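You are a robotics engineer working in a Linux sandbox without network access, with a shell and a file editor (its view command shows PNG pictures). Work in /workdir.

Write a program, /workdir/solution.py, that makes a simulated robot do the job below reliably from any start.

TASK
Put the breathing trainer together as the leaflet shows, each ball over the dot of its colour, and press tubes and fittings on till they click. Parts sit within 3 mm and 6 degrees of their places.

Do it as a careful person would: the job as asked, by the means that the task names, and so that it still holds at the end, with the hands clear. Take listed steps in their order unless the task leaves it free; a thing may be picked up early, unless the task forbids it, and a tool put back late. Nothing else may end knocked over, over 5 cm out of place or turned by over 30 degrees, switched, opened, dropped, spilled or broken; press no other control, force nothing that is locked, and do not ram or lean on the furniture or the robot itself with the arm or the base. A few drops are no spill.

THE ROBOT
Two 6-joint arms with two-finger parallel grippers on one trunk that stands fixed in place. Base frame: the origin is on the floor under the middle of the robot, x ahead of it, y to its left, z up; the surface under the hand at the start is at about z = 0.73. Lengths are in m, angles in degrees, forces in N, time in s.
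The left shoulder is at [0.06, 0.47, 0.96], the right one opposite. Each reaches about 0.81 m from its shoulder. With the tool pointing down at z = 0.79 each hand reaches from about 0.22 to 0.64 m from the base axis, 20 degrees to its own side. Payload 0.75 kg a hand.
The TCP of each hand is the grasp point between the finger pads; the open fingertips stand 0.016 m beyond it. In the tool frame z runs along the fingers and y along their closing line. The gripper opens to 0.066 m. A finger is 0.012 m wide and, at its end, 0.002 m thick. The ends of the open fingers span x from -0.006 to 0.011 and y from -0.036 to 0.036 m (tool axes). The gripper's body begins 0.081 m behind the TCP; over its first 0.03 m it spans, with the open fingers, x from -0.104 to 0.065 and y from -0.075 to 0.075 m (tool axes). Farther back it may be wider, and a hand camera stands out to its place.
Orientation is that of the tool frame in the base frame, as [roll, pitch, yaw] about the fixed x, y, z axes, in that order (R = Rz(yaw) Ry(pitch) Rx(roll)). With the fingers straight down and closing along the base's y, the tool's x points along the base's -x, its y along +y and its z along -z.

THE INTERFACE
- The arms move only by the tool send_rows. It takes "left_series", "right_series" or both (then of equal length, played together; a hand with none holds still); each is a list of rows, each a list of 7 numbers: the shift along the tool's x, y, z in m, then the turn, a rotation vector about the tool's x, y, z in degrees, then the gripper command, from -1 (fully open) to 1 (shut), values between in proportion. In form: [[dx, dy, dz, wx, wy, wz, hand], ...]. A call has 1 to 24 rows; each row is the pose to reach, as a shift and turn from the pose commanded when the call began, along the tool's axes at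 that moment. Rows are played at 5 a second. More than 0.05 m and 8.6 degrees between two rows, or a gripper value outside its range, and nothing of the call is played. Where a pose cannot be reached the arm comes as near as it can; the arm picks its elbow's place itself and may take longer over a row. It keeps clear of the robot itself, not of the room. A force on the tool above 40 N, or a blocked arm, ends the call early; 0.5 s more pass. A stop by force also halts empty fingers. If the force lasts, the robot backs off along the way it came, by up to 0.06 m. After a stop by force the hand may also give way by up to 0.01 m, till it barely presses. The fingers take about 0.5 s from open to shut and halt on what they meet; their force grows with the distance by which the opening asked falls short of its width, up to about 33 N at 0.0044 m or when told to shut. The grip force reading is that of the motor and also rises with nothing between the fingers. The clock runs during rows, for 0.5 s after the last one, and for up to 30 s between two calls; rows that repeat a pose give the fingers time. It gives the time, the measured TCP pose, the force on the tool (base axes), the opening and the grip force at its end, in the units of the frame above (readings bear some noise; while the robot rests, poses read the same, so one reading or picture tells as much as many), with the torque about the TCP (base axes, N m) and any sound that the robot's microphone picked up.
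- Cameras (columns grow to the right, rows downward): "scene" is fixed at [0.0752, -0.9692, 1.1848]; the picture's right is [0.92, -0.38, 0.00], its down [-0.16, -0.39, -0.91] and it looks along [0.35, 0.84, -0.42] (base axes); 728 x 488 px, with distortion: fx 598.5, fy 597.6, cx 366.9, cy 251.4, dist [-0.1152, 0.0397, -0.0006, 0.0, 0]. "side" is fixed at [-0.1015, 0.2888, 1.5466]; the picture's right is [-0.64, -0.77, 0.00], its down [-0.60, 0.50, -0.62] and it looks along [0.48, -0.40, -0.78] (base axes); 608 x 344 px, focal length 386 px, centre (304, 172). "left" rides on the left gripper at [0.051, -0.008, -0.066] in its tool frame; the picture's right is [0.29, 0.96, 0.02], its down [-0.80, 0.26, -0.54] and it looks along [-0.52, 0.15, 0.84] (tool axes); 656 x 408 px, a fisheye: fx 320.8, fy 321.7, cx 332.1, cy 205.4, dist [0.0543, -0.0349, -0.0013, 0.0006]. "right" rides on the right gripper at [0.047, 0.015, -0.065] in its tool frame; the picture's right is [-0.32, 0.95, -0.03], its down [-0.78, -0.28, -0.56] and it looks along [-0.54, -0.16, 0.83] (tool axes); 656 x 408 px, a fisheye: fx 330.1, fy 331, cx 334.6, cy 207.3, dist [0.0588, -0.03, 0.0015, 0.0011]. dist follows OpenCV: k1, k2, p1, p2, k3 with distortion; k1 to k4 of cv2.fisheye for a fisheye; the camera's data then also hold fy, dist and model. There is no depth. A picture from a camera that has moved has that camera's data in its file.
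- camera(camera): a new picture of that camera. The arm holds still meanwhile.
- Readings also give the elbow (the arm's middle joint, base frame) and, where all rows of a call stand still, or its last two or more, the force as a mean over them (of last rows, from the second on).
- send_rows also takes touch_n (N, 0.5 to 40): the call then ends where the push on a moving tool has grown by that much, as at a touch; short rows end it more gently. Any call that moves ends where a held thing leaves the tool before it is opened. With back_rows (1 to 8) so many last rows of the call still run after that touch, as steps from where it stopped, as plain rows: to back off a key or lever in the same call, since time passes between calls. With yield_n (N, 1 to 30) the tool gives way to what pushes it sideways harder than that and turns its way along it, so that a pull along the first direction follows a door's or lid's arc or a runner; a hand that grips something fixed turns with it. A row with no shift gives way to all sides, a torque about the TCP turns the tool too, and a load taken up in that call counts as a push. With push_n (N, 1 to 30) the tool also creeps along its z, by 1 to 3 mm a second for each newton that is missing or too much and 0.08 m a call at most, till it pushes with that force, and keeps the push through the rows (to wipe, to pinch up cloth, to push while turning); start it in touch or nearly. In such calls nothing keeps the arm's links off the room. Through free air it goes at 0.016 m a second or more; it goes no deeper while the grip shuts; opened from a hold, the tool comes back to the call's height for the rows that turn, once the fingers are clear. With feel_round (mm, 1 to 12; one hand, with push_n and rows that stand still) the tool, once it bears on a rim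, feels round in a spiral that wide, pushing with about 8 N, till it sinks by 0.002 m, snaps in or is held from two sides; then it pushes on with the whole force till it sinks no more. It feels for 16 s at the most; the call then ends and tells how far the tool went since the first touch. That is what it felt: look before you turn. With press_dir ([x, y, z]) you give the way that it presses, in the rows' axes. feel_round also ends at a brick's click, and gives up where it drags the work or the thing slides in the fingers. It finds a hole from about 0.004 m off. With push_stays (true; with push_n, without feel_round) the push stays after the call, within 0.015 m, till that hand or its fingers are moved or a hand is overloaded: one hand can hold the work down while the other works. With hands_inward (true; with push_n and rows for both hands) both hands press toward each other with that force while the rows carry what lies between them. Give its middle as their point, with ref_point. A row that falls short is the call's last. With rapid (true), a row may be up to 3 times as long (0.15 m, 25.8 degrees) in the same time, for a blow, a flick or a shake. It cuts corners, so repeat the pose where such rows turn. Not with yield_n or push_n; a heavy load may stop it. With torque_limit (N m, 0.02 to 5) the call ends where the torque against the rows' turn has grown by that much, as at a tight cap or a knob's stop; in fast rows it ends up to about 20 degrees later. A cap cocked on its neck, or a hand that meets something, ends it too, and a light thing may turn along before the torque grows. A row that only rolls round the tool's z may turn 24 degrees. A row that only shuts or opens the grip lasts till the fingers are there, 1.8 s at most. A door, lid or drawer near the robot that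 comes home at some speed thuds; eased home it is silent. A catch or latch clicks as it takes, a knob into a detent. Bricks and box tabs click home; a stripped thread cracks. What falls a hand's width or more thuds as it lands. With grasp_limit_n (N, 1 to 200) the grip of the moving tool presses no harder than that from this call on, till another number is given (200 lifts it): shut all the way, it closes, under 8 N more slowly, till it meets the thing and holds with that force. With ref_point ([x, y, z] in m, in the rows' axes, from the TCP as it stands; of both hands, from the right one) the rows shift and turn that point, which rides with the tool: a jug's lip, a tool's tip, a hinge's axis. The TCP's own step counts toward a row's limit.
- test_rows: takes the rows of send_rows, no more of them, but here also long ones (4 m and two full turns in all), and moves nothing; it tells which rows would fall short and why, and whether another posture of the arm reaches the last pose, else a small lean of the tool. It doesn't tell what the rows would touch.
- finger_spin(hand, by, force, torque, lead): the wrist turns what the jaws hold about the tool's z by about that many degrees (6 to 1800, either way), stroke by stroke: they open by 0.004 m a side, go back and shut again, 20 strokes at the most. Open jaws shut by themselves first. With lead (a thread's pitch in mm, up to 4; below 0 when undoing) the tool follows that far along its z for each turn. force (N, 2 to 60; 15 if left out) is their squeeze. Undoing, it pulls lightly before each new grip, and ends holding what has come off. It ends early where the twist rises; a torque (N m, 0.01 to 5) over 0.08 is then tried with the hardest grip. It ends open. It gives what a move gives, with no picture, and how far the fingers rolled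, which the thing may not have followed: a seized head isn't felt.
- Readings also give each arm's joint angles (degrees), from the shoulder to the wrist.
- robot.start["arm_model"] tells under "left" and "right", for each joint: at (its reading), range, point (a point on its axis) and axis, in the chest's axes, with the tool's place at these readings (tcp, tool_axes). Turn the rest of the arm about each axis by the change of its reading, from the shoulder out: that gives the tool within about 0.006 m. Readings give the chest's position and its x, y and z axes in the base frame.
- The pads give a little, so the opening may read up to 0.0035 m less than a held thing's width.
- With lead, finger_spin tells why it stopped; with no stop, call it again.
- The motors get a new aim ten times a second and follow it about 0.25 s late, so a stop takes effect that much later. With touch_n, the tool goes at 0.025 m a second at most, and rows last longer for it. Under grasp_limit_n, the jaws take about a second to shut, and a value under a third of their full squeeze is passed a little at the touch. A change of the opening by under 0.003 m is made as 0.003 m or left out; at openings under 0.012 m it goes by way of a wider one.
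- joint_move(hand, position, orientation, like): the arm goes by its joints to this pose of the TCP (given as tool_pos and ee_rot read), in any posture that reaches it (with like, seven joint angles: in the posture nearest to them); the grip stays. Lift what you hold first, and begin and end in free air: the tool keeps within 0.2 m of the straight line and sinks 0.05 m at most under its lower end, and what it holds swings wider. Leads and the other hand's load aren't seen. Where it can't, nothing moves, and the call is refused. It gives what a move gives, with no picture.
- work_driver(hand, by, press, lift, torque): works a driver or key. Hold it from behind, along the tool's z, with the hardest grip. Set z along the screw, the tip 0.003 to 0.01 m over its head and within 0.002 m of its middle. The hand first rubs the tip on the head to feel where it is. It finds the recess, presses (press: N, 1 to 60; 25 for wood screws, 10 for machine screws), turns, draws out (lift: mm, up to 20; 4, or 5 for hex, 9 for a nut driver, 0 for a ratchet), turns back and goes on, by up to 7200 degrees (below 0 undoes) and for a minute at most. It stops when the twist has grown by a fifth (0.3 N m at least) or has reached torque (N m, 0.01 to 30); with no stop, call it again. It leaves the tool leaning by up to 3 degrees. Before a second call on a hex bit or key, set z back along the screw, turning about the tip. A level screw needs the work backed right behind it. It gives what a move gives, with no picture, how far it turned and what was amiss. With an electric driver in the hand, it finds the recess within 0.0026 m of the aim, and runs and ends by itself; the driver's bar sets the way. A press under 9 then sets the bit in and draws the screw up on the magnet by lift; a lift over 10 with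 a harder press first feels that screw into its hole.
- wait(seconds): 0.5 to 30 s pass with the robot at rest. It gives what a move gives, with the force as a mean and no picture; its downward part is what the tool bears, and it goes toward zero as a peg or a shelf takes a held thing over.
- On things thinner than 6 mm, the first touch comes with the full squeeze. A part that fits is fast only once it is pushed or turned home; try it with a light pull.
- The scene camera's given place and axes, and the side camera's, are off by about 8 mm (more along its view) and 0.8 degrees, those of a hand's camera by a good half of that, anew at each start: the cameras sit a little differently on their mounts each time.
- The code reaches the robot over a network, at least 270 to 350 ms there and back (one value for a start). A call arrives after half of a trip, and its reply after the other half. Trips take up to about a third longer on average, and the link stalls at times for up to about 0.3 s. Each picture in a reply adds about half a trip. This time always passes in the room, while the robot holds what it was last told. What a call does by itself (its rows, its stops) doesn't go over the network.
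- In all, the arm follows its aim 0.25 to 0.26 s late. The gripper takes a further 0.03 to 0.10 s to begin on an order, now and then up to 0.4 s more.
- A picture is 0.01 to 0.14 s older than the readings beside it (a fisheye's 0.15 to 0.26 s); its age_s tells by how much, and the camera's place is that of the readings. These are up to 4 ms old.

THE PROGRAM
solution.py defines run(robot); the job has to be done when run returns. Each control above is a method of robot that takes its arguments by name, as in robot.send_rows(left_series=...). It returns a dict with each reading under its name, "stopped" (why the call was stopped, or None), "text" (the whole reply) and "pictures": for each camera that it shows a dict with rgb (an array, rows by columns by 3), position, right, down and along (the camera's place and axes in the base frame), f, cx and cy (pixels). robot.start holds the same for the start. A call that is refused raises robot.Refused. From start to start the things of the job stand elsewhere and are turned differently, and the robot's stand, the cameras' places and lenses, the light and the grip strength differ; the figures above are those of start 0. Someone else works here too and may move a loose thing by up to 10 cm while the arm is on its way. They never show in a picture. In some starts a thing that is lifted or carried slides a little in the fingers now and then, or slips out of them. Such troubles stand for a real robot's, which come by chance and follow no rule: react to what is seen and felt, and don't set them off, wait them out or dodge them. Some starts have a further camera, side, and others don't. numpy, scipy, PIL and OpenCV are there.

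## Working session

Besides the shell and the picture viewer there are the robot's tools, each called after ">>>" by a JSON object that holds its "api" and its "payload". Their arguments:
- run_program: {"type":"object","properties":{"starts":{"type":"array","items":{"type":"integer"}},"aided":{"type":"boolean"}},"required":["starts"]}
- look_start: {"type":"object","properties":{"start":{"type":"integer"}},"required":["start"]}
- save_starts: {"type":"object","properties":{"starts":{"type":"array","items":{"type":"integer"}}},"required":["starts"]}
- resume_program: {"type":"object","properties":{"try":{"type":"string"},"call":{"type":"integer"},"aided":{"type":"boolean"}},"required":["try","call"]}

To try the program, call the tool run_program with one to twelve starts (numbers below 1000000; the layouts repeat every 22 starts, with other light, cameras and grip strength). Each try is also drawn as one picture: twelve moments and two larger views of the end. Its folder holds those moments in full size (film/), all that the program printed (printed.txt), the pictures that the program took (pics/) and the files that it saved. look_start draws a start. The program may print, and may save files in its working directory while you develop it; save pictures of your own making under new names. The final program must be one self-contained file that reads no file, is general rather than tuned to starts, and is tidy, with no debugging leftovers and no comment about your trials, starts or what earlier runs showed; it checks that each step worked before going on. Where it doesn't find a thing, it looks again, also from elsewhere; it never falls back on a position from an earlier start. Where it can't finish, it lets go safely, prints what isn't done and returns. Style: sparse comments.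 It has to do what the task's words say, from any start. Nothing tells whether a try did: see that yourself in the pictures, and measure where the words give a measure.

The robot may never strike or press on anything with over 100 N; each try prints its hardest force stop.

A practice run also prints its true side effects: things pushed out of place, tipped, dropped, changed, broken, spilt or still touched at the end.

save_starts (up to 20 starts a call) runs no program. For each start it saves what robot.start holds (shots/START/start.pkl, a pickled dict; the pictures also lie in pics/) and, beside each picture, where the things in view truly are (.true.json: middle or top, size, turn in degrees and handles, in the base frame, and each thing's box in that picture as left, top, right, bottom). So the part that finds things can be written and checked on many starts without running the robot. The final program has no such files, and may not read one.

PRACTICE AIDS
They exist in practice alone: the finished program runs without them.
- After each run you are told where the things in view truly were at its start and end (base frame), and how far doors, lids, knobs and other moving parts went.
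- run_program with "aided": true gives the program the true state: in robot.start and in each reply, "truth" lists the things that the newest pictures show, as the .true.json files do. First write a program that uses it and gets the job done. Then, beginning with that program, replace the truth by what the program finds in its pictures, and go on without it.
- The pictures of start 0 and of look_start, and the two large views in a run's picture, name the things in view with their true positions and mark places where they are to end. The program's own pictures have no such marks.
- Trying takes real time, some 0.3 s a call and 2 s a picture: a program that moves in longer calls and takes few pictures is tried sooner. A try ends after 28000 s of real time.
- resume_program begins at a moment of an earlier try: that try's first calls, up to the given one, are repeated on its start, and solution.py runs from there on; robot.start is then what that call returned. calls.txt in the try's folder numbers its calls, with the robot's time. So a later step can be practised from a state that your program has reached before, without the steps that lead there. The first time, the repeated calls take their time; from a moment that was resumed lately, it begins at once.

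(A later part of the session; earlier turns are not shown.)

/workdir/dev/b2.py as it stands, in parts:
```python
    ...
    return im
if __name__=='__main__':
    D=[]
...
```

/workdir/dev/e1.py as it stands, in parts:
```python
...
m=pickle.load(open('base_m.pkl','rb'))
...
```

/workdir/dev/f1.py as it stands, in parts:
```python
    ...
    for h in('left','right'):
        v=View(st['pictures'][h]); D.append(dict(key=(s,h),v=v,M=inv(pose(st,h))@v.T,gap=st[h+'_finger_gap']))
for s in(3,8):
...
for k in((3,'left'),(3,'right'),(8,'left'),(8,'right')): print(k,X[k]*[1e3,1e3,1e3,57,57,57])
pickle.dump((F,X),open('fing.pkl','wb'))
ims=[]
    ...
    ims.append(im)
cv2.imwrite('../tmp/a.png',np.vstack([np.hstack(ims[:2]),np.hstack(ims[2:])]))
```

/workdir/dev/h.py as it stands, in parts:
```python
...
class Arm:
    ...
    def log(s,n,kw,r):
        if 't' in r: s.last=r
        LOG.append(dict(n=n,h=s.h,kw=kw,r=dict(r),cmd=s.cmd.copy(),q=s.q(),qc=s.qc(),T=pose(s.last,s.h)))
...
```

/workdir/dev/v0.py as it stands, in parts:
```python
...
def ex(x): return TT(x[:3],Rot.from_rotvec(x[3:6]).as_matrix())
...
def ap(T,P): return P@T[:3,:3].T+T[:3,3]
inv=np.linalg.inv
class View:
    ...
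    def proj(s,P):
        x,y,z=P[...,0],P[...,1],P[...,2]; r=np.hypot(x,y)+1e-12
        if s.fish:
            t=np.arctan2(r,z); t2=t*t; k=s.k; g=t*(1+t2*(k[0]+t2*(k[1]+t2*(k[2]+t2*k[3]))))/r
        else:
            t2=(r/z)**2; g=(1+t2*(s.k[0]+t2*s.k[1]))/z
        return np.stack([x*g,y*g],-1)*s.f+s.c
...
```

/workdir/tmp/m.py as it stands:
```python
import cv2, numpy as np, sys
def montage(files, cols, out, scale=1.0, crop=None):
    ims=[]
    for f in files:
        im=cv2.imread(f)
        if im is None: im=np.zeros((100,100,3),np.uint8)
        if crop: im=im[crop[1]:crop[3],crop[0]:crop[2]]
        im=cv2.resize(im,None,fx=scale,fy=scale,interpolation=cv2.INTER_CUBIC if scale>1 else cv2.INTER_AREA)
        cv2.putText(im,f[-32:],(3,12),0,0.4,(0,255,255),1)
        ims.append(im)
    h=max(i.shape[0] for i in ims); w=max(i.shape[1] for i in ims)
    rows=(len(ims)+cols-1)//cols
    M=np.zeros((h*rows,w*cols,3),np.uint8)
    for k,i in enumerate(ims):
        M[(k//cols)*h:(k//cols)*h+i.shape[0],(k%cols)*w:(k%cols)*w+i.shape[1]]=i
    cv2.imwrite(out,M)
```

View /workdir/tmp/a.png

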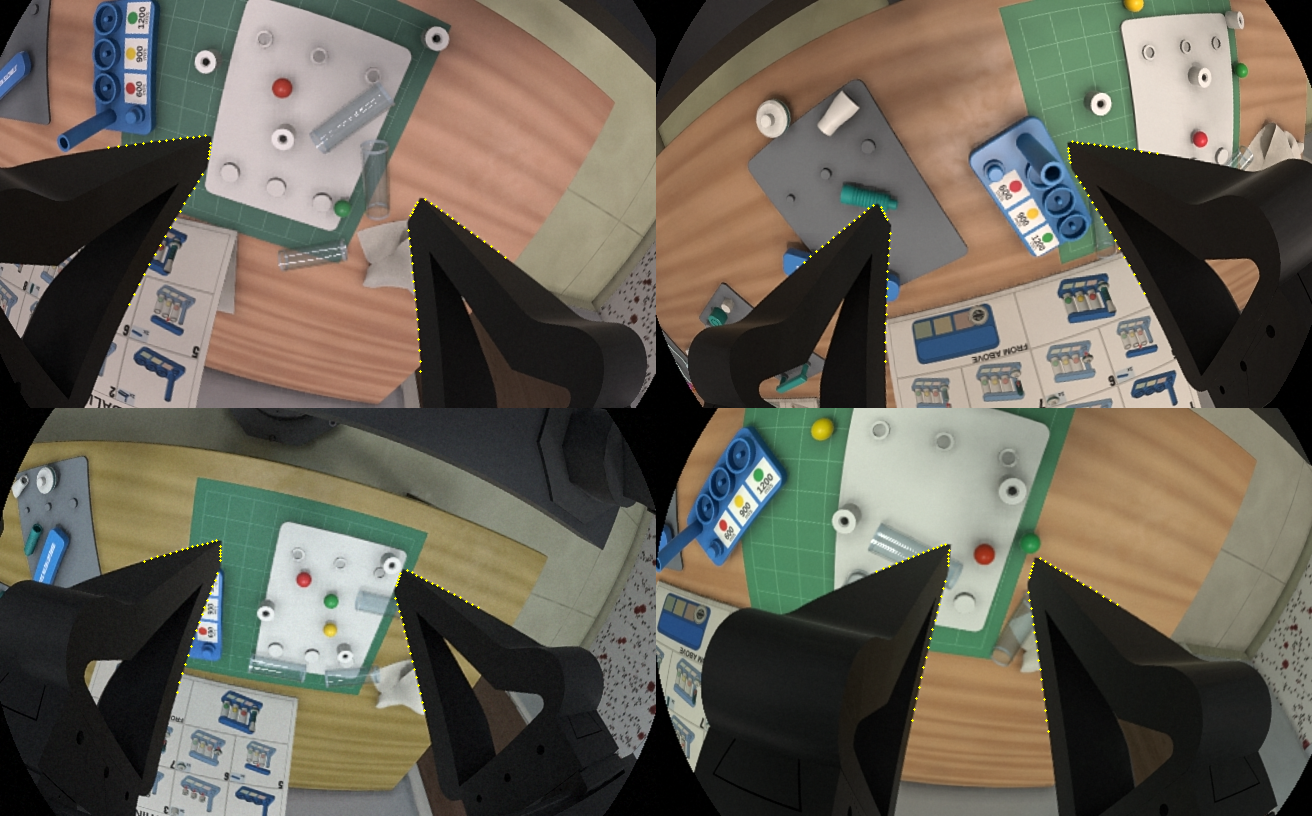

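```bash
cd /workdir/dev && cat > g1.py <<'E'
from v0 import *
from kin0 import pose
L=pickle.load(open('../runs/008_start8/log.pkl','rb')); F,X=pickle.load(open('fing.pkl','rb'))
TR=None; ims=[]
for e in L:
    if e['h']=='right' and 't' in e['r']: TR=e['T']
    if e['n']=='cam' and e['h']=='left' and len(ims)<4:
        v=View(e['r']['pictures']['left']); C=v.T@ex(X[(8,'left')])
        # orthographic resample on the plane through the tool axis facing the camera
        c=ap(inv(TR),C[:3,3]); a=np.arctan2(c[1],c[0]); a=np.round(a/(np.pi/4))*np.pi/4; u=np.array([-np.sin(a),np.cos(a),0])
        s,z=np.meshgrid(np.arange(-130,130,.5),np.arange(-260,40,.5)); P=(s[...,None]*u+z[...,None]*np.array([0,0,1]))/1000
        uv=v.proj(ap(inv(C)@TR,P)).astype('f'); im=cv2.remap(v.rgb[...,::-1],uv[...,0],uv[...,1],cv2.INTER_CUBIC); im=(255*(im/255)**.55).astype('u1')
        for k in range(-120,130,20): cv2.line(im,((k+130)*2,0),((k+130)*2,600),(0,255,255) if k==0 else (200,120,0),1); cv2.putText(im,str(k),((k+130)*2-10,595),0,.3,(0,0,255))
        for k in range(-260,40,20): cv2.line(im,(0,(k+260)*2),(520,(k+260)*2),(0,255,255) if k==0 else (200,120,0),1); cv2.putText(im,str(k),(0,(k+260)*2),0,.35,(0,0,255))
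        cv2.putText(im,'u=%s c=%s'%(u.round(1),(c*1000).round()),(40,15),0,.45,(0,0,255)); ims.append(im)
cv2.imwrite('../tmp/a.png',np.hstack([ims[0],ims[2]]))
E
python g1.py
```

```text
(no output)
```

View /workdir/tmp/a.png

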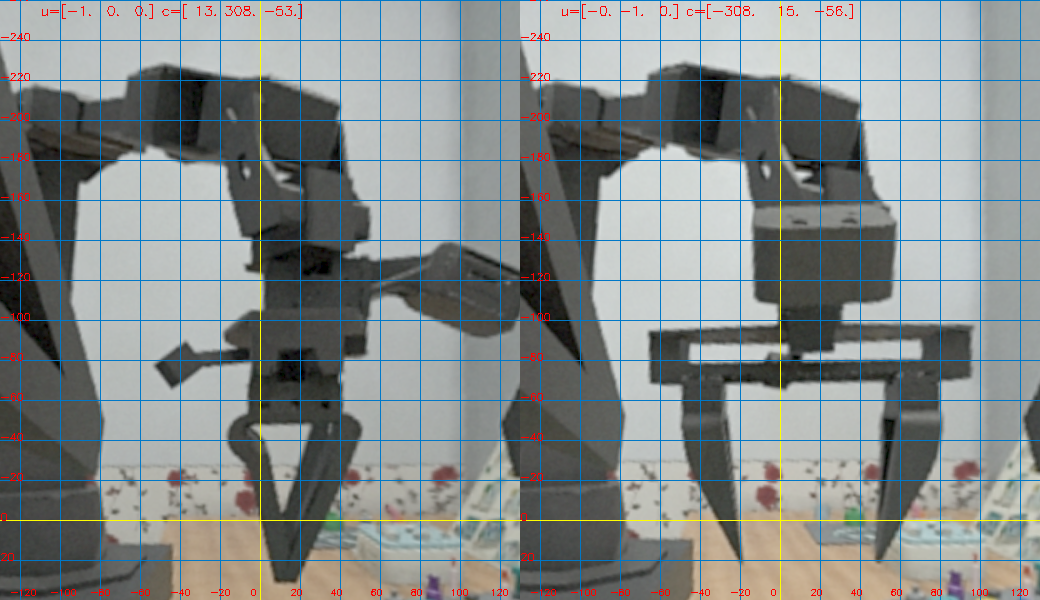

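```bash
cd /workdir/dev
cat > lay.py <<'E'
from v0 import *
import glob
def truth(s):
    out=[]
    for f in glob.glob('../shots/%d/pics/*.true.json'%s):
        d=json.load(open(f)); d=d if isinstance(d,list) else [v for v in d.values() if isinstance(v,list)][0]
        for t in d:
            if not any(o['name']==t['name'] and o['centre']==t['centre'] for o in out): out.append(t)
    return out
if __name__=='__main__':
  ims=[]; K=330
  for s in range(22):
    im=np.full((int(.62*K),int(1.15*K),3),255,'u1'); px=lambda p:(int((.5-p[1])*K),int((.78-p[0])*K))
    for y in(.47,-.47): cv2.circle(im,px((.06,y)),int(.585*K),(200,200,200),1)
    for t in sorted(truth(s),key=lambda t:-t['size'][0]*t['size'][1]):
        n=t['name']; sz=np.array(t['size']); a=np.radians(t['yaw'])
        if t.get('tilt',0)>60: sz=sz[[2,1,0]]; a+=0
        col=(200,80,0) if 'base' in n else (255,160,60) if 'head' in n else (190,190,190) if 'board' in n else (0,0,255) if 'ball' in n and 'seat' not in n else (0,0,0) if 'seat' in n else (200,0,200) if 'clear tube' in n else (120,160,0) if any(k in n for k in('neck','mouth','filter')) else (0,180,220)
        R=np.array([[np.cos(a),-np.sin(a)],[np.sin(a),np.cos(a)]]); P=np.array([[1,1],[1,-1],[-1,-1],[-1,1]])*sz[:2]/2@R.T+t['centre'][:2]
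        cv2.polylines(im,[np.array([px(p) for p in P])],True,col,1+('base' in n))
    cv2.putText(im,str(s),(3,14),0,.5,(0,0,0)); cv2.rectangle(im,(0,0),im.shape[1::-1],(0,0,0)); ims.append(im)
  ims+=[ims[0]*0]*3
  cv2.imwrite('../tmp/a.png',np.vstack([np.hstack(ims[i*5:i*5+5]) for i in range(5)]))
  print(set(t['name'] for s in range(22) for t in truth(s)))
  print(truth(1)[0])
E
python lay.py
```

```text
Traceback (most recent call last):
  File "/workdir/dev/lay.py", line 15, in <module>
    for t in sorted(truth(s),key=lambda t:-t['size'][0]*t['size'][1]):
             ~~~~~~^^^^^^^^^^^^^^^^^^^^^^^^^^^^^^^^^^^^^^^^^^^^^^^^^^
  File "/workdir/dev/lay.py", line 15, in <lambda>
    for t in sorted(truth(s),key=lambda t:-t['size'][0]*t['size'][1]):
                                           ~^^^^^^^^
KeyError: 'size'
```

View /workdir/tmp/a.png

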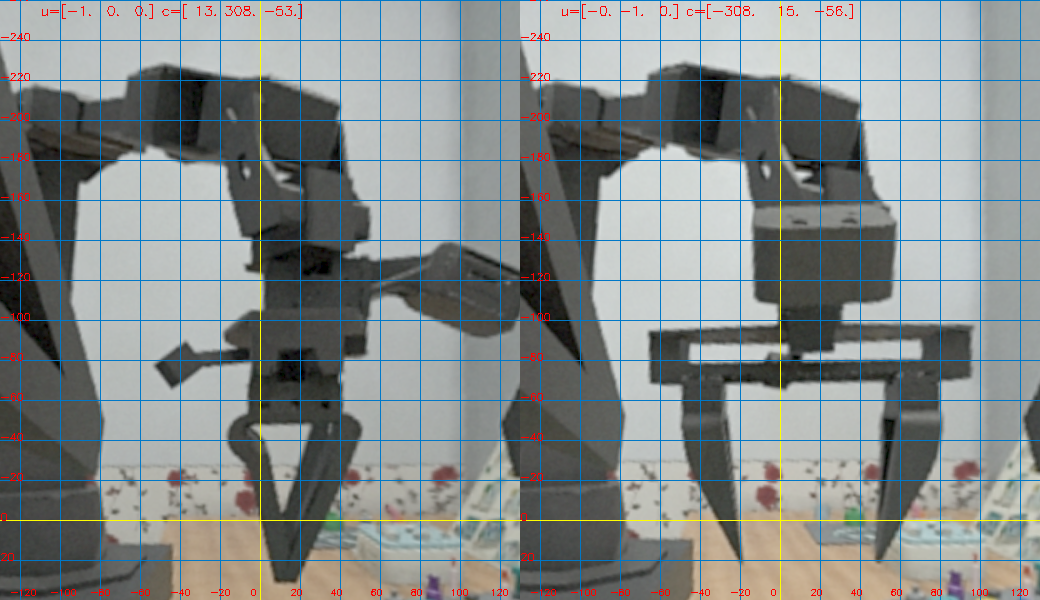

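```bash
cd /workdir/dev && python - <<'E'
from lay import *
seen={}
for s in range(22):
    for t in truth(s):
        seen.setdefault(t['name'],[]).append((s,t))
for k,v in seen.items(): print(k,len(v),{a:b for a,b in v[0][1].items() if a not in('name','box')})
for s,t in seen.get('leaflet',[]): print(s,t)
E
```

```text
breathing trainer base 22 {'centre': [0.386, -0.19, 0.785], 'size': [0.168, 0.091, 0.11], 'yaw': -176.0, 'tilt': 0, 'foot_top_z': [0.73, 0.839]}
ball seat 66 {'centre': [0.427, 0.028, 0.745], 'size': [0.025, 0.025, 0.02], 'yaw': 6.0, 'tilt': 0, 'foot_top_z': [0.735, 0.756]}
red ball 22 {'centre': [0.373, 0.015, 0.746], 'size': [0.022, 0.022, 0.022], 'yaw': -85.0, 'tilt': 0, 'foot_top_z': [0.735, 0.758]}
yellow ball 22 {'centre': [0.261, -0.069, 0.741], 'size': [0.022, 0.022, 0.022], 'yaw': 150.0, 'tilt': 0, 'foot_top_z': [0.73, 0.752]}
green ball 22 {'centre': [0.499, 0.118, 0.746], 'size': [0.022, 0.022, 0.022], 'yaw': 168.0, 'tilt': 0, 'foot_top_z': [0.735, 0.758]}
clear tube 66 {'centre': [0.45, 0.146, 0.748], 'size': [0.032, 0.032, 0.093], 'yaw': -24.0, 'tilt': 86, 'foot_top_z': [0.729, 0.768]}
trainer head 22 {'centre': [0.424, -0.453, 0.746], 'size': [0.162, 0.039, 0.022], 'yaw': 118.0, 'tilt': 0, 'foot_top_z': [0.735, 0.758]}
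round filter 22 {'centre': [0.294, -0.449, 0.753], 'size': [0.041, 0.041, 0.035], 'yaw': 65.0, 'tilt': 0, 'foot_top_z': [0.735, 0.771]}
ribbed neck 22 {'centre': [0.243, -0.498, 0.745], 'size': [0.021, 0.021, 0.064], 'yaw': -163.0, 'tilt': 104, 'foot_top_z': [0.727, 0.763]}
flat mouthpiece 22 {'centre': [0.369, -0.499, 0.744], 'size': [0.027, 0.02, 0.043], 'yaw': -28.0, 'tilt': 97, 'foot_top_z': [0.73, 0.757]}
white tube board 21 {'centre': [0.414, 0.038, 0.736], 'size': [0.186, 0.251, 0.013], 'yaw': -94.0, 'tilt': 0, 'foot_top_z': [0.73, 0.743]}
grey fittings board 18 {'centre': [0.371, -0.443, 0.736], 'size': [0.186, 0.251, 0.012], 'yaw': -88.0, 'tilt': 0, 'foot_top_z': [0.73, 0.742]}
muslin cloth 4 {'centre': [0.574, 0.428, 0.758], 'corners': [[0.497, 0.39, 0.764], [0.561, 0.317, 0.736], [0.642, 0.526, 0.743], [0.569, 0.551, 0.749]], 'top_z': 0.808, 'own_corners': [[0.595, 0.436, 0.736], [0.561, 0.317, 0.736], [0.645, 0.378, 0.736], [0.574, 0.553, 0.736]], 'lies_open': 0.25}
breathing trainer leaflet 1 {'centre': [0.666, -0.271, 0.863], 'size': [0.42, 0.193, 0.265], 'yaw': -88.0, 'tilt': 0, 'foot_top_z': [0.731, 0.996]}
```

```bash
cd /workdir/dev && sed -i "s/for t in sorted(truth(s),key/for t in sorted([t for t in truth(s) if 'size' in t],key/" lay.py && sed -i '/print(truth(1)/d;/print(set/d' lay.py && python lay.py; python - <<'E'
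from lay import *
for n in('neck','mouth','filter','head'):
    print(n,[(s,t['tilt']) for s in range(22) for t in truth(s) if n in t['name']])
E
```

```text
neck [(0, 104), (1, 97), (2, 90), (3, 98), (4, 91), (5, 90), (6, 90), (7, 90), (8, 90), (9, 90), (10, 90), (11, 90), (12, 90), (13, 90), (14, 90), (15, 84), (16, 81), (17, 90), (18, 90), (19, 90), (20, 90), (21, 90)]
mouth [(0, 97), (1, 97), (2, 97), (3, 97), (4, 106), (5, 97), (6, 97), (7, 97), (8, 87), (9, 97), (10, 97), (11, 97), (12, 108), (13, 97), (14, 97), (15, 97), (16, 97), (17, 92), (18, 97), (19, 97), (20, 97), (21, 97)]
filter [(0, 0), (1, 0), (2, 0), (3, 0), (4, 0), (5, 0), (6, 0), (7, 0), (8, 0), (9, 0), (10, 0), (11, 0), (12, 0), (13, 15), (14, 0), (15, 0), (16, 0), (17, 0), (18, 0), (19, 0), (20, 0), (21, 0)]
head [(0, 0), (1, 0), (2, 0), (3, 0), (4, 6), (5, 0), (6, 4), (7, 0), (8, 0), (9, 0), (10, 0), (11, 0), (12, 0), (13, 4), (14, 0), (15, 0), (16, 0), (17, 4), (18, 0), (19, 0), (20, 0), (21, 0)]
```

View /workdir/tmp/a.png

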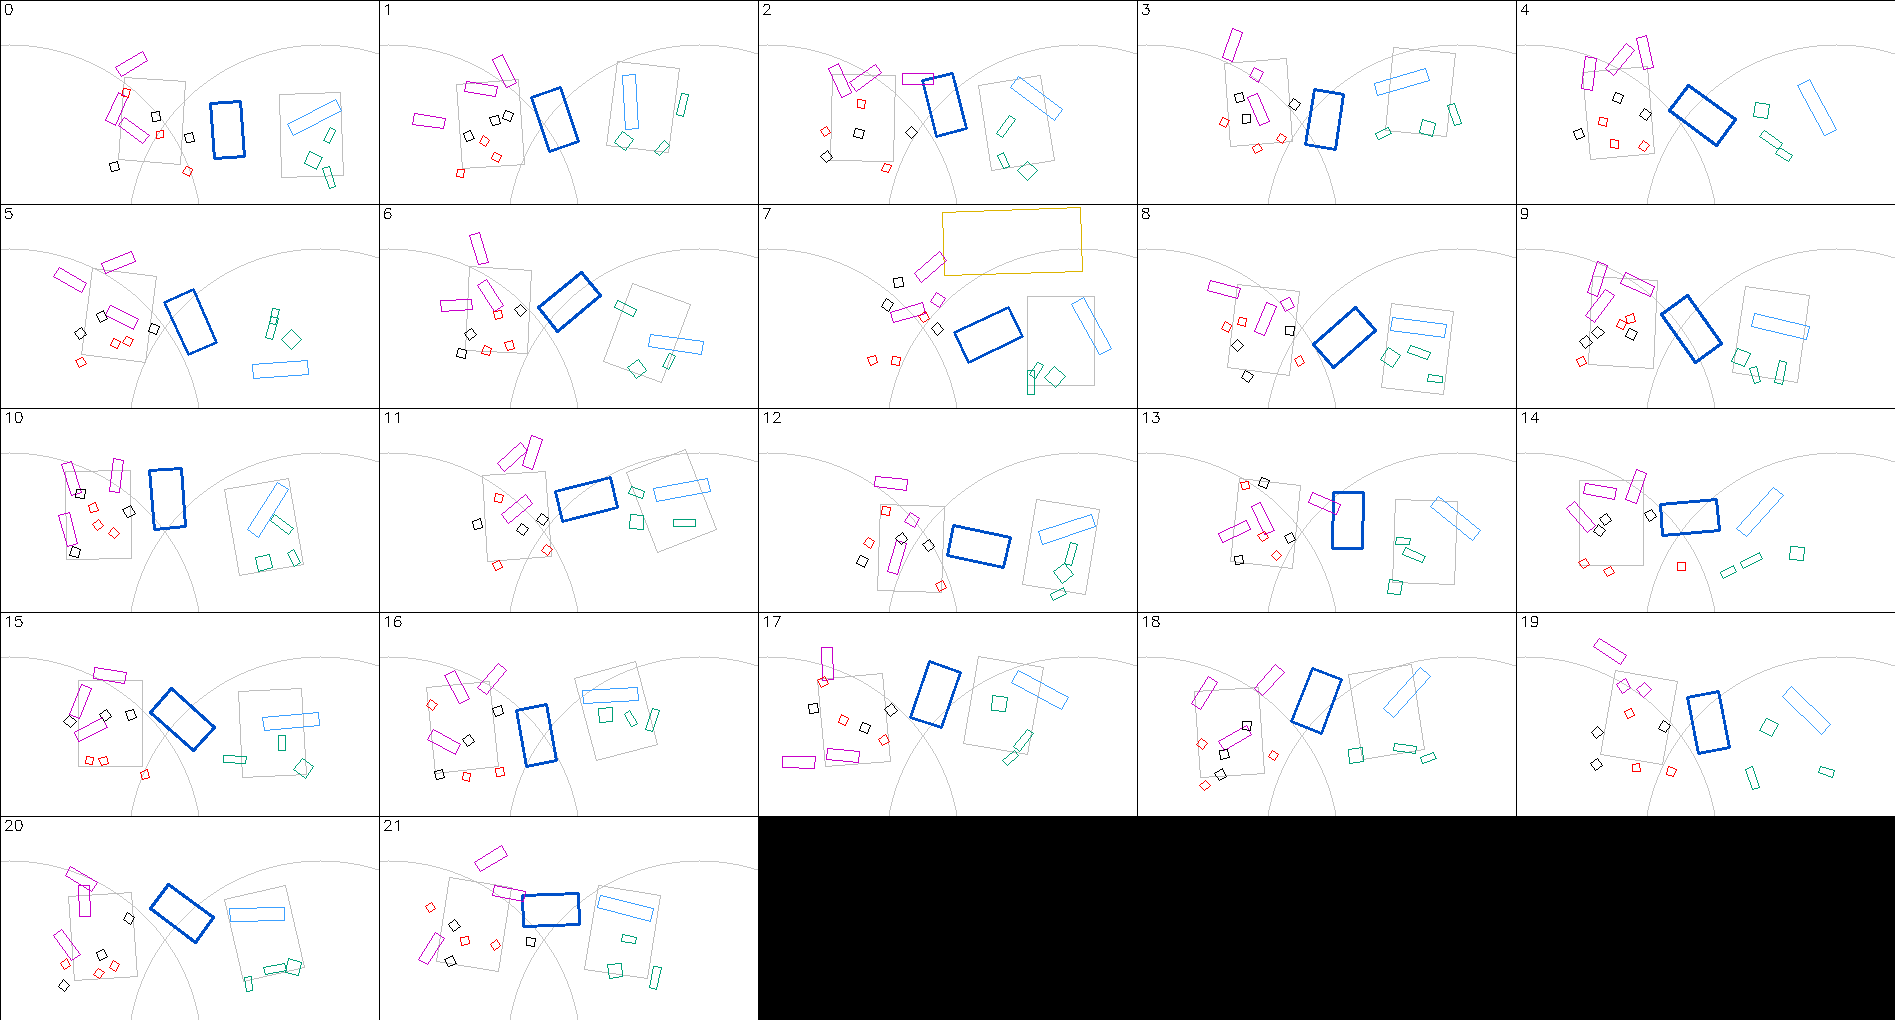

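```bash
cd /workdir/dev && python e3.py | grep rms; cat e1.py e2.py; python - <<'E'
import pickle,numpy as np
np.set_printoptions(precision=4,suppress=True,linewidth=200)
st=pickle.load(open('../shots/0/start.pkl','rb'))
print(st.keys()); m=st['arm_model']['left']
for k,v in m.items(): print(k,np.array(v))
print(st['pictures']['left'].keys())
E
```

```text
3 right off rms [0.45 0.33 0.54 0.1  0.19 0.07]
3 right off+grav rms [0.47 0.32 0.51 0.13 0.16 0.06]
3 right off+grav+back rms [0.46 0.32 0.5  0.12 0.16 0.06]
3 right off+grav+base rms [0.37 0.27 0.4  0.09 0.16 0.06]
3 right off+grav+sgn rms [0.48 0.32 0.5  0.13 0.16 0.06]
3 right all rms [0.34 0.24 0.39 0.09 0.15 0.06]
3 left off rms [0.54 0.61 0.39 0.16 0.12 0.1 ]
3 left off+grav rms [0.5  0.55 0.42 0.16 0.13 0.09]
3 left off+grav+back rms [0.48 0.54 0.44 0.16 0.12 0.09]
3 left off+grav+base rms [0.35 0.42 0.36 0.15 0.13 0.09]
3 left off+grav+sgn rms [0.51 0.51 0.41 0.17 0.13 0.09]
3 left all rms [0.31 0.43 0.36 0.15 0.12 0.09]
8 right off rms [0.29 0.32 0.48 0.17 0.1  0.06]
8 right off+grav rms [0.27 0.29 0.44 0.18 0.09 0.05]
8 right off+grav+back rms [0.26 0.28 0.45 0.18 0.09 0.05]
8 right off+grav+base rms [0.26 0.31 0.3  0.15 0.09 0.05]
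8 right off+grav+sgn rms [0.27 0.29 0.44 0.17 0.09 0.06]
8 right all rms [0.25 0.3  0.3  0.15 0.09 0.05]
8 left off rms [1.04 0.76 0.54 0.12 0.17 0.11]
8 left off+grav rms [0.83 0.64 0.55 0.11 0.18 0.11]
8 left off+grav+back rms [0.76 0.61 0.47 0.11 0.17 0.1 ]
8 left off+grav+base rms [0.53 0.41 0.51 0.13 0.12 0.1 ]
8 left off+grav+sgn rms [0.74 0.54 0.54 0.12 0.16 0.11]
8 left all rms [0.51 0.4  0.46 0.13 0.1  0.09]
from b2 import *
from kin0 import Kin,pose,J
m=pickle.load(open('base_m.pkl','rb'))
out={}
for run,s,p,yaw,sc in(('007_start3',3,[0.418,-0.069,0.73],171,1.003),('007_start8',8,[0.375,-0.128,0.729],131,1.015)):
    B=TT(p,Rot.from_euler('z',yaw,degrees=True).as_matrix()); L=pickle.load(open('../runs/%s/log.pkl'%run,'rb')); ms={k:x*sc for k,x in m.items()}
    for i,e in enumerate(L):
        if e['n']!='cam': continue
        h=e['h']; v=View(e['r']['pictures'][h]); feats(v); T=init(v,B,ms)
        if T is None: continue
        T,n,N=fitpose(v,T,ms)
        if n>130 and n>.55*N: out.setdefault((s,h),[]).append(dict(B=B,T=T,q=e['q'],qc=e['qc'],qprev=L[i-2]['q'],read=e['T'],cam=v.T,n=n))
pickle.dump(out,open('e1.pkl','wb'))
from v0 import *
from kin0 import Kin,pose,J
out=pickle.load(open('e1.pkl','rb'))
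for (s,h),D in out.items():
    print(s,h,len(D))
    if s!=3: continue
    for d in D[3:16]:
        X=inv(d['read'])@d['cam']; true=d['B']@inv(d['T'])@inv(X)
        w=Rot.from_matrix(true[:3,:3]@d['read'][:3,:3].T).as_rotvec(degrees=True)
        print(np.degrees(d['q']).round(),(true[:3,3]-d['read'][:3,3])*1000,w,d['read'][:3,:3].T@w)
dict_keys(['stopped', 'text', 't', 'left_tool_pos', 'left_ee_rot', 'left_ft_force', 'left_wrist_torque', 'left_finger_gap', 'left_gripper_force', 'left_joint angles', 'left_elbow', 'right_tool_pos', 'right_ee_rot', 'right_ft_force', 'right_wrist_torque', 'right_finger_gap', 'right_gripper_force', 'right_joint angles', 'right_elbow', 'chest position', 'chest axes', 'pictures', 'arm_model'])
at [54.7  29.33  0.   55.56  0.04 96.05 54.46]
range [[-175.  175.]
 [-104.   70.]
 [   0.    0.]
 [   2.  178.]
 [-175.  175.]
 [-105.  126.]
 [-175.  175.]]
point [[ 0.06    0.47   -0.0481]
 [ 0.06    0.47    0.    ]
 [ 0.06    0.47    0.    ]
 [ 0.1749  0.3077  0.2324]
 [ 0.29    0.1451  0.2501]
 [ 0.3476  0.0638  0.259 ]
 [ 0.3465  0.0652  0.1543]]
axis [[ 0.      0.     -1.    ]
 [ 0.8161  0.5779  0.    ]
 [ 0.      0.      0.    ]
 [ 0.8161  0.5779  0.    ]
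 [-0.5756  0.8129 -0.0889]
 [ 0.8162  0.5778 -0.0008]
 [ 0.0102 -0.013   0.9999]]
slides [False False False False False False False]
tcp [0.3457 0.0664 0.0593]
tool_axes [[-1.      0.0034  0.0094]
 [ 0.0035  0.9999  0.013 ]
 [-0.0094  0.013  -0.9999]]
dict_keys(['position', 'right', 'down', 'along', 'f', 'cx', 'cy', 'fy', 'dist', 'model', 'age_s', 'rgb'])
```

```bash
mkdir -p /workdir/src && cd /workdir/src && cat > a_geom.py <<'E'
"""Assembles the three-ball breathing trainer with two arms and their hand cameras."""
import itertools

import cv2
import numpy as np
from numpy.linalg import inv, norm
from scipy.optimize import least_squares
from scipy.spatial.transform import Rotation

MM = 0.001
DEG = np.pi / 180
EX, EY, EZ = np.eye(3)


class Trouble(Exception):
    """A step failed in a way that a fresh attempt may cure."""


# ---------------------------------------------------------------- geometry

def unit(v):
    return v / (norm(v, axis=-1, keepdims=True) + 1e-12)


def wrap(a):
    return (a + np.pi) % (2 * np.pi) - np.pi


def frame(R, p=0.0):
    T = np.zeros(np.shape(R)[:-2] + (4, 4))
    T[..., :3, :3], T[..., :3, 3], T[..., 3, 3] = R, p, 1
    return T


def shift(*p):
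    p = np.array(p[0] if len(p) == 1 else p, float)
    return frame(np.broadcast_to(np.eye(3), p.shape[:-1] + (3, 3)), p)


def turn(axis, angle):
    i, j = (axis + 1) % 3, (axis + 2) % 3
    T = shift(np.zeros(np.shape(angle) + (3,)))
    T[..., i, i] = T[..., j, j] = np.cos(angle)
    T[..., j, i], T[..., i, j] = np.sin(angle), -np.sin(angle)
    return T


def from_twist(x):
    return frame(cv2.Rodrigues(np.array(x[3:6], float))[0], x[:3])


def to_twist(T):
    return np.concatenate([T[..., :3, 3], Rotation.from_matrix(T[..., :3, :3]).as_rotvec()], -1)


def apply(T, P):
    return P @ np.swapaxes(T[..., :3, :3], -1, -2) + (T[..., None, :3, 3] if T.ndim > 2 else T[:3, 3])


def along(p, z, x=None):
    """Frame at p whose z axis is z and whose x axis is as near to x as can be."""
    z = unit(np.array(z, float))
    x = np.eye(3)[np.abs(z).argmin()] if x is None else x
    y = unit(np.cross(z, x))
    return frame(np.stack([np.cross(y, z), y, z], -1), p)


def blend(A, B, u):
    d = to_twist(inv(A) @ B)
    return A @ from_twist(d * u)


def angle_between(a, b):
    return np.arccos(np.clip((unit(a) * unit(b)).sum(-1), -1, 1))

E
cat > b_kin.py <<'E'

# ---------------------------------------------------------------- kinematics

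UPPER, FORE, HAND = np.array([0.0596, 0, 0.30]), 0.30, 0.20
JOINT_LOW = np.array([-175, -104, 2, -175, -105, -175]) * DEG
JOINT_HIGH = np.array([175, 70, 178, 175, 126, 175]) * DEG


def chain(q):
    """Elbow, wrist and tool frames about the shoulder."""
    q = np.moveaxis(q, -1, 0)
    elbow = turn(2, q[0]) @ turn(1, q[1]) @ shift(UPPER) @ turn(1, q[2])
    wrist = elbow @ shift(0, 0, FORE) @ turn(2, q[3])
    return elbow, wrist, wrist @ turn(1, q[4]) @ turn(2, q[5]) @ shift(0, 0, HAND)


def postures(T):
    """Both wrist postures for tool frames about the shoulder; NaN where out of reach."""
    w = T[..., :3, 3] - HAND * T[..., :3, 2]
    r, a, lean = np.hypot(w[..., 0], w[..., 1]), norm(UPPER), np.arctan2(UPPER[0], UPPER[2])
    c = (r ** 2 + w[..., 2] ** 2 - a * a - FORE ** 2) / (2 * a * FORE)
    bend = np.arccos(np.where(np.abs(c) < 1, c, np.nan))
    q0 = np.arctan2(w[..., 1], w[..., 0])
    q1 = np.arctan2(r, w[..., 2]) - np.arctan2(FORE * np.sin(bend), a + FORE * np.cos(bend)) - lean
    q2 = bend + lean
    R = turn(1, -q1 - q2) @ turn(2, -q0) @ T
    q3, q5 = np.arctan2(R[..., 1, 2], R[..., 0, 2]), np.arctan2(R[..., 2, 1], -R[..., 2, 0])
    q4 = np.arccos(np.clip(R[..., 2, 2], -1, 1))
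    return np.stack([np.stack([q0, q1, q2, q3, q4, q5], -1),
                     np.stack([q0, q1, q2, wrap(q3 + np.pi), -q4, wrap(q5 + np.pi)], -1)], -2)


def nearest_posture(T, like):
    Q = postures(T)
    Q = like + wrap(Q - like)
    return Q[np.argmin(np.abs(Q - like).sum(-1))]


def gravity_load(q):
    """Rough gravity torque on each joint, N m."""
    elbow, wrist, tool = chain(q)
    e, w, side = elbow[..., :3, 3], wrist[..., :3, 3], elbow[..., :3, 1]
    hand = 8.8 * 0.08 * tool[..., :3, 2]
    fore = hand + (8.8 + 7.4 * 0.6) * (w - e)
    upper = fore + (8.8 + 7.4 + 7.8 * 0.7) * e
    pairs = (upper, side), (fore, side), (hand, wrist[..., :3, 2]), (hand, wrist[..., :3, 1])
    torques = [(np.cross(m, -EZ) * axis).sum(-1) for m, axis in pairs]
    return np.stack([0 * torques[0], *torques, 0 * torques[0]], -1)

E
cd ../dev && cat > p1.py <<'E'
exec(open('../src/a_geom.py').read()+open('../src/b_kin.py').read())
import pickle
np.set_printoptions(precision=3,suppress=True,linewidth=200)
for run in('007_start3','007_start8','008_start8'):
  L=pickle.load(open('../runs/%s/log.pkl'%run,'rb'))
  for h in('left','right'):
    sg=np.array([-1,1,1,-1,1,-1]) if h=='left' else np.ones(6); S=shift(.06,.47 if h=='left' else -.47,.96)
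    D=[];prev=None;err=[]
    for e in L:
        if e['h']!=h or 't' not in e['r']: continue
        q0=np.radians(e['r'][h+'_joint angles'])[[0,1,3,4,5,6]]*sg; q=nearest_posture(inv(S)@e['T'],q0); qc=nearest_posture(inv(S)@e['cmd'],q0); err.append(q-q0)
        if prev is not None and np.isfinite(qc).all() and abs(q[4])>.3: D.append((q,qc,qc-prev,e['n']=='jm'))
        prev=qc
    if len(D)<15: continue
    q,qc,dq,jm=[np.array(x) for x in zip(*D)]; g=gravity_load(q); print(run,h,len(D),'ik-read',np.mean(err,0)/DEG,np.std(err,0)/DEG)
    for j in range(6):
        k=np.abs(dq[:,j])>(3 if j==1 else 1.5)*DEG; s=np.sign(dq[k,j]); y=(q-qc)[k,j]/DEG; G=g[k,j]
        A=np.stack([G,-s,-s*np.abs(G)],1); o=least_squares(lambda x:np.r_[A@x-y,x*.01],np.zeros(3),loss='soft_l1',f_scale=.1); print('   j',j,k.sum(),'bias/Nm,play,play/Nm',o.x,'rms %.2f med %.2f'%(o.fun.std(),np.median(abs(o.fun))),'G',G.min().round(1),G.max().round(1))
E
python p1.py
```

```text
007_start3 left 29 ik-read [-0.011 -0.034  0.01   0.011 -0.007 -0.041] [0.029 0.049 0.068 0.047 0.07  0.049]
   j 0 22 bias/Nm,play,play/Nm [0.   0.13 0.  ] rms 0.08 med 0.03 G 0.0 0.0
   j 1 22 bias/Nm,play,play/Nm [0.144 0.365 0.059] rms 0.13 med 0.03 G 3.0 9.9
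   j 2 23 bias/Nm,play,play/Nm [ 0.129  1.985 -0.398] rms 0.25 med 0.08 G 3.7 4.2
   j 3 21 bias/Nm,play,play/Nm [-0.099  0.085  1.168] rms 0.13 med 0.07 G -0.3 0.3
   j 4 22 bias/Nm,play,play/Nm [ 1.162  0.27  -0.74 ] rms 0.19 med 0.11 G -0.0 0.3
   j 5 23 bias/Nm,play,play/Nm [0.    0.238 0.   ] rms 0.19 med 0.15 G 0.0 0.0
007_start3 right 27 ik-read [ 0.004 -0.048 -0.005  0.025  0.011  0.027] [0.049 0.046 0.066 0.161 0.06  0.168]
   j 0 20 bias/Nm,play,play/Nm [0.    0.078 0.   ] rms 0.07 med 0.04 G 0.0 0.0
   j 1 18 bias/Nm,play,play/Nm [0.141 0.152 0.083] rms 0.10 med 0.06 G 3.0 9.2
   j 2 21 bias/Nm,play,play/Nm [ 0.121  1.244 -0.231] rms 0.14 med 0.07 G 3.4 4.0
   j 3 18 bias/Nm,play,play/Nm [0.399 0.155 0.523] rms 0.12 med 0.06 G -0.4 0.4
   j 4 20 bias/Nm,play,play/Nm [0.077 0.137 1.136] rms 0.13 med 0.08 G -0.2 0.2
   j 5 21 bias/Nm,play,play/Nm [0.   0.23 0.  ] rms 0.14 med 0.10 G 0.0 0.0
007_start8 left 29 ik-read [ 0.003 -0.058  0.014  0.001  0.007 -0.052] [0.031 0.04  0.056 0.053 0.055 0.041]
   j 0 20 bias/Nm,play,play/Nm [0.    0.054 0.   ] rms 0.10 med 0.07 G 0.0 0.0
   j 1 17 bias/Nm,play,play/Nm [0.14  0.172 0.085] rms 0.09 med 0.05 G 3.0 10.0
   j 2 23 bias/Nm,play,play/Nm [ 0.12   2.509 -0.53 ] rms 0.16 med 0.08 G 3.8 4.2
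   j 3 23 bias/Nm,play,play/Nm [0.916 0.283 0.261] rms 0.19 med 0.08 G -0.3 0.3
   j 4 23 bias/Nm,play,play/Nm [0.555 0.171 0.741] rms 0.19 med 0.08 G -0.0 0.3
   j 5 23 bias/Nm,play,play/Nm [0.    0.185 0.   ] rms 0.24 med 0.09 G 0.0 0.0
007_start8 right 28 ik-read [ 0.005 -0.025 -0.001  0.023  0.041 -0.005] [0.037 0.038 0.044 0.21  0.062 0.212]
   j 0 22 bias/Nm,play,play/Nm [0.    0.132 0.   ] rms 0.07 med 0.05 G 0.0 0.0
   j 1 17 bias/Nm,play,play/Nm [0.141 0.26  0.074] rms 0.05 med 0.03 G 3.0 8.1
   j 2 22 bias/Nm,play,play/Nm [ 0.113  0.469 -0.01 ] rms 0.13 med 0.09 G 3.1 3.9
   j 3 20 bias/Nm,play,play/Nm [ 2.528  0.16  -1.042] rms 0.15 med 0.09 G -0.4 0.3
   j 4 21 bias/Nm,play,play/Nm [-0.02   0.223  0.908] rms 0.13 med 0.08 G -0.2 0.2
   j 5 20 bias/Nm,play,play/Nm [0.    0.258 0.   ] rms 0.18 med 0.07 G 0.0 0.0
008_start8 right 60 ik-read [-0.002 -0.041  0.011 -0.007  0.011  0.058] [0.039 0.046 0.051 0.07  0.054 0.083]
   j 0 22 bias/Nm,play,play/Nm [0.    0.079 0.   ] rms 0.10 med 0.05 G 0.0 0.0
   j 1 41 bias/Nm,play,play/Nm [0.126 0.274 0.068] rms 0.12 med 0.07 G 2.3 7.7
   j 2 41 bias/Nm,play,play/Nm [0.137 0.024 0.139] rms 0.12 med 0.08 G 1.8 3.8
   j 3 8 bias/Nm,play,play/Nm [-6.733  0.214  8.437] rms 0.15 med 0.13 G -0.3 -0.0
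   j 4 43 bias/Nm,play,play/Nm [4.745 0.285 3.376] rms 0.17 med 0.07 G -0.4 -0.0
   j 5 30 bias/Nm,play,play/Nm [0.    0.241 0.   ] rms 0.20 med 0.10 G 0.0 0.0
```

```bash
cd /workdir && python -c "
import sys; sys.path.insert(0,'tmp')
from m import montage
p='runs/008_start8/pics/'
montage([p+'%03d_left.png'%i for i in (53,55,58,60,79,81,84,86,104,107,109,111)],4,'tmp/a.png',2.2,(210,100,410,300))
montage([p+'%03d_right.png'%i for i in (44,61,70,87,96,112)],3,'tmp/b.png',1.0)
"
```

```text
(no output)
```

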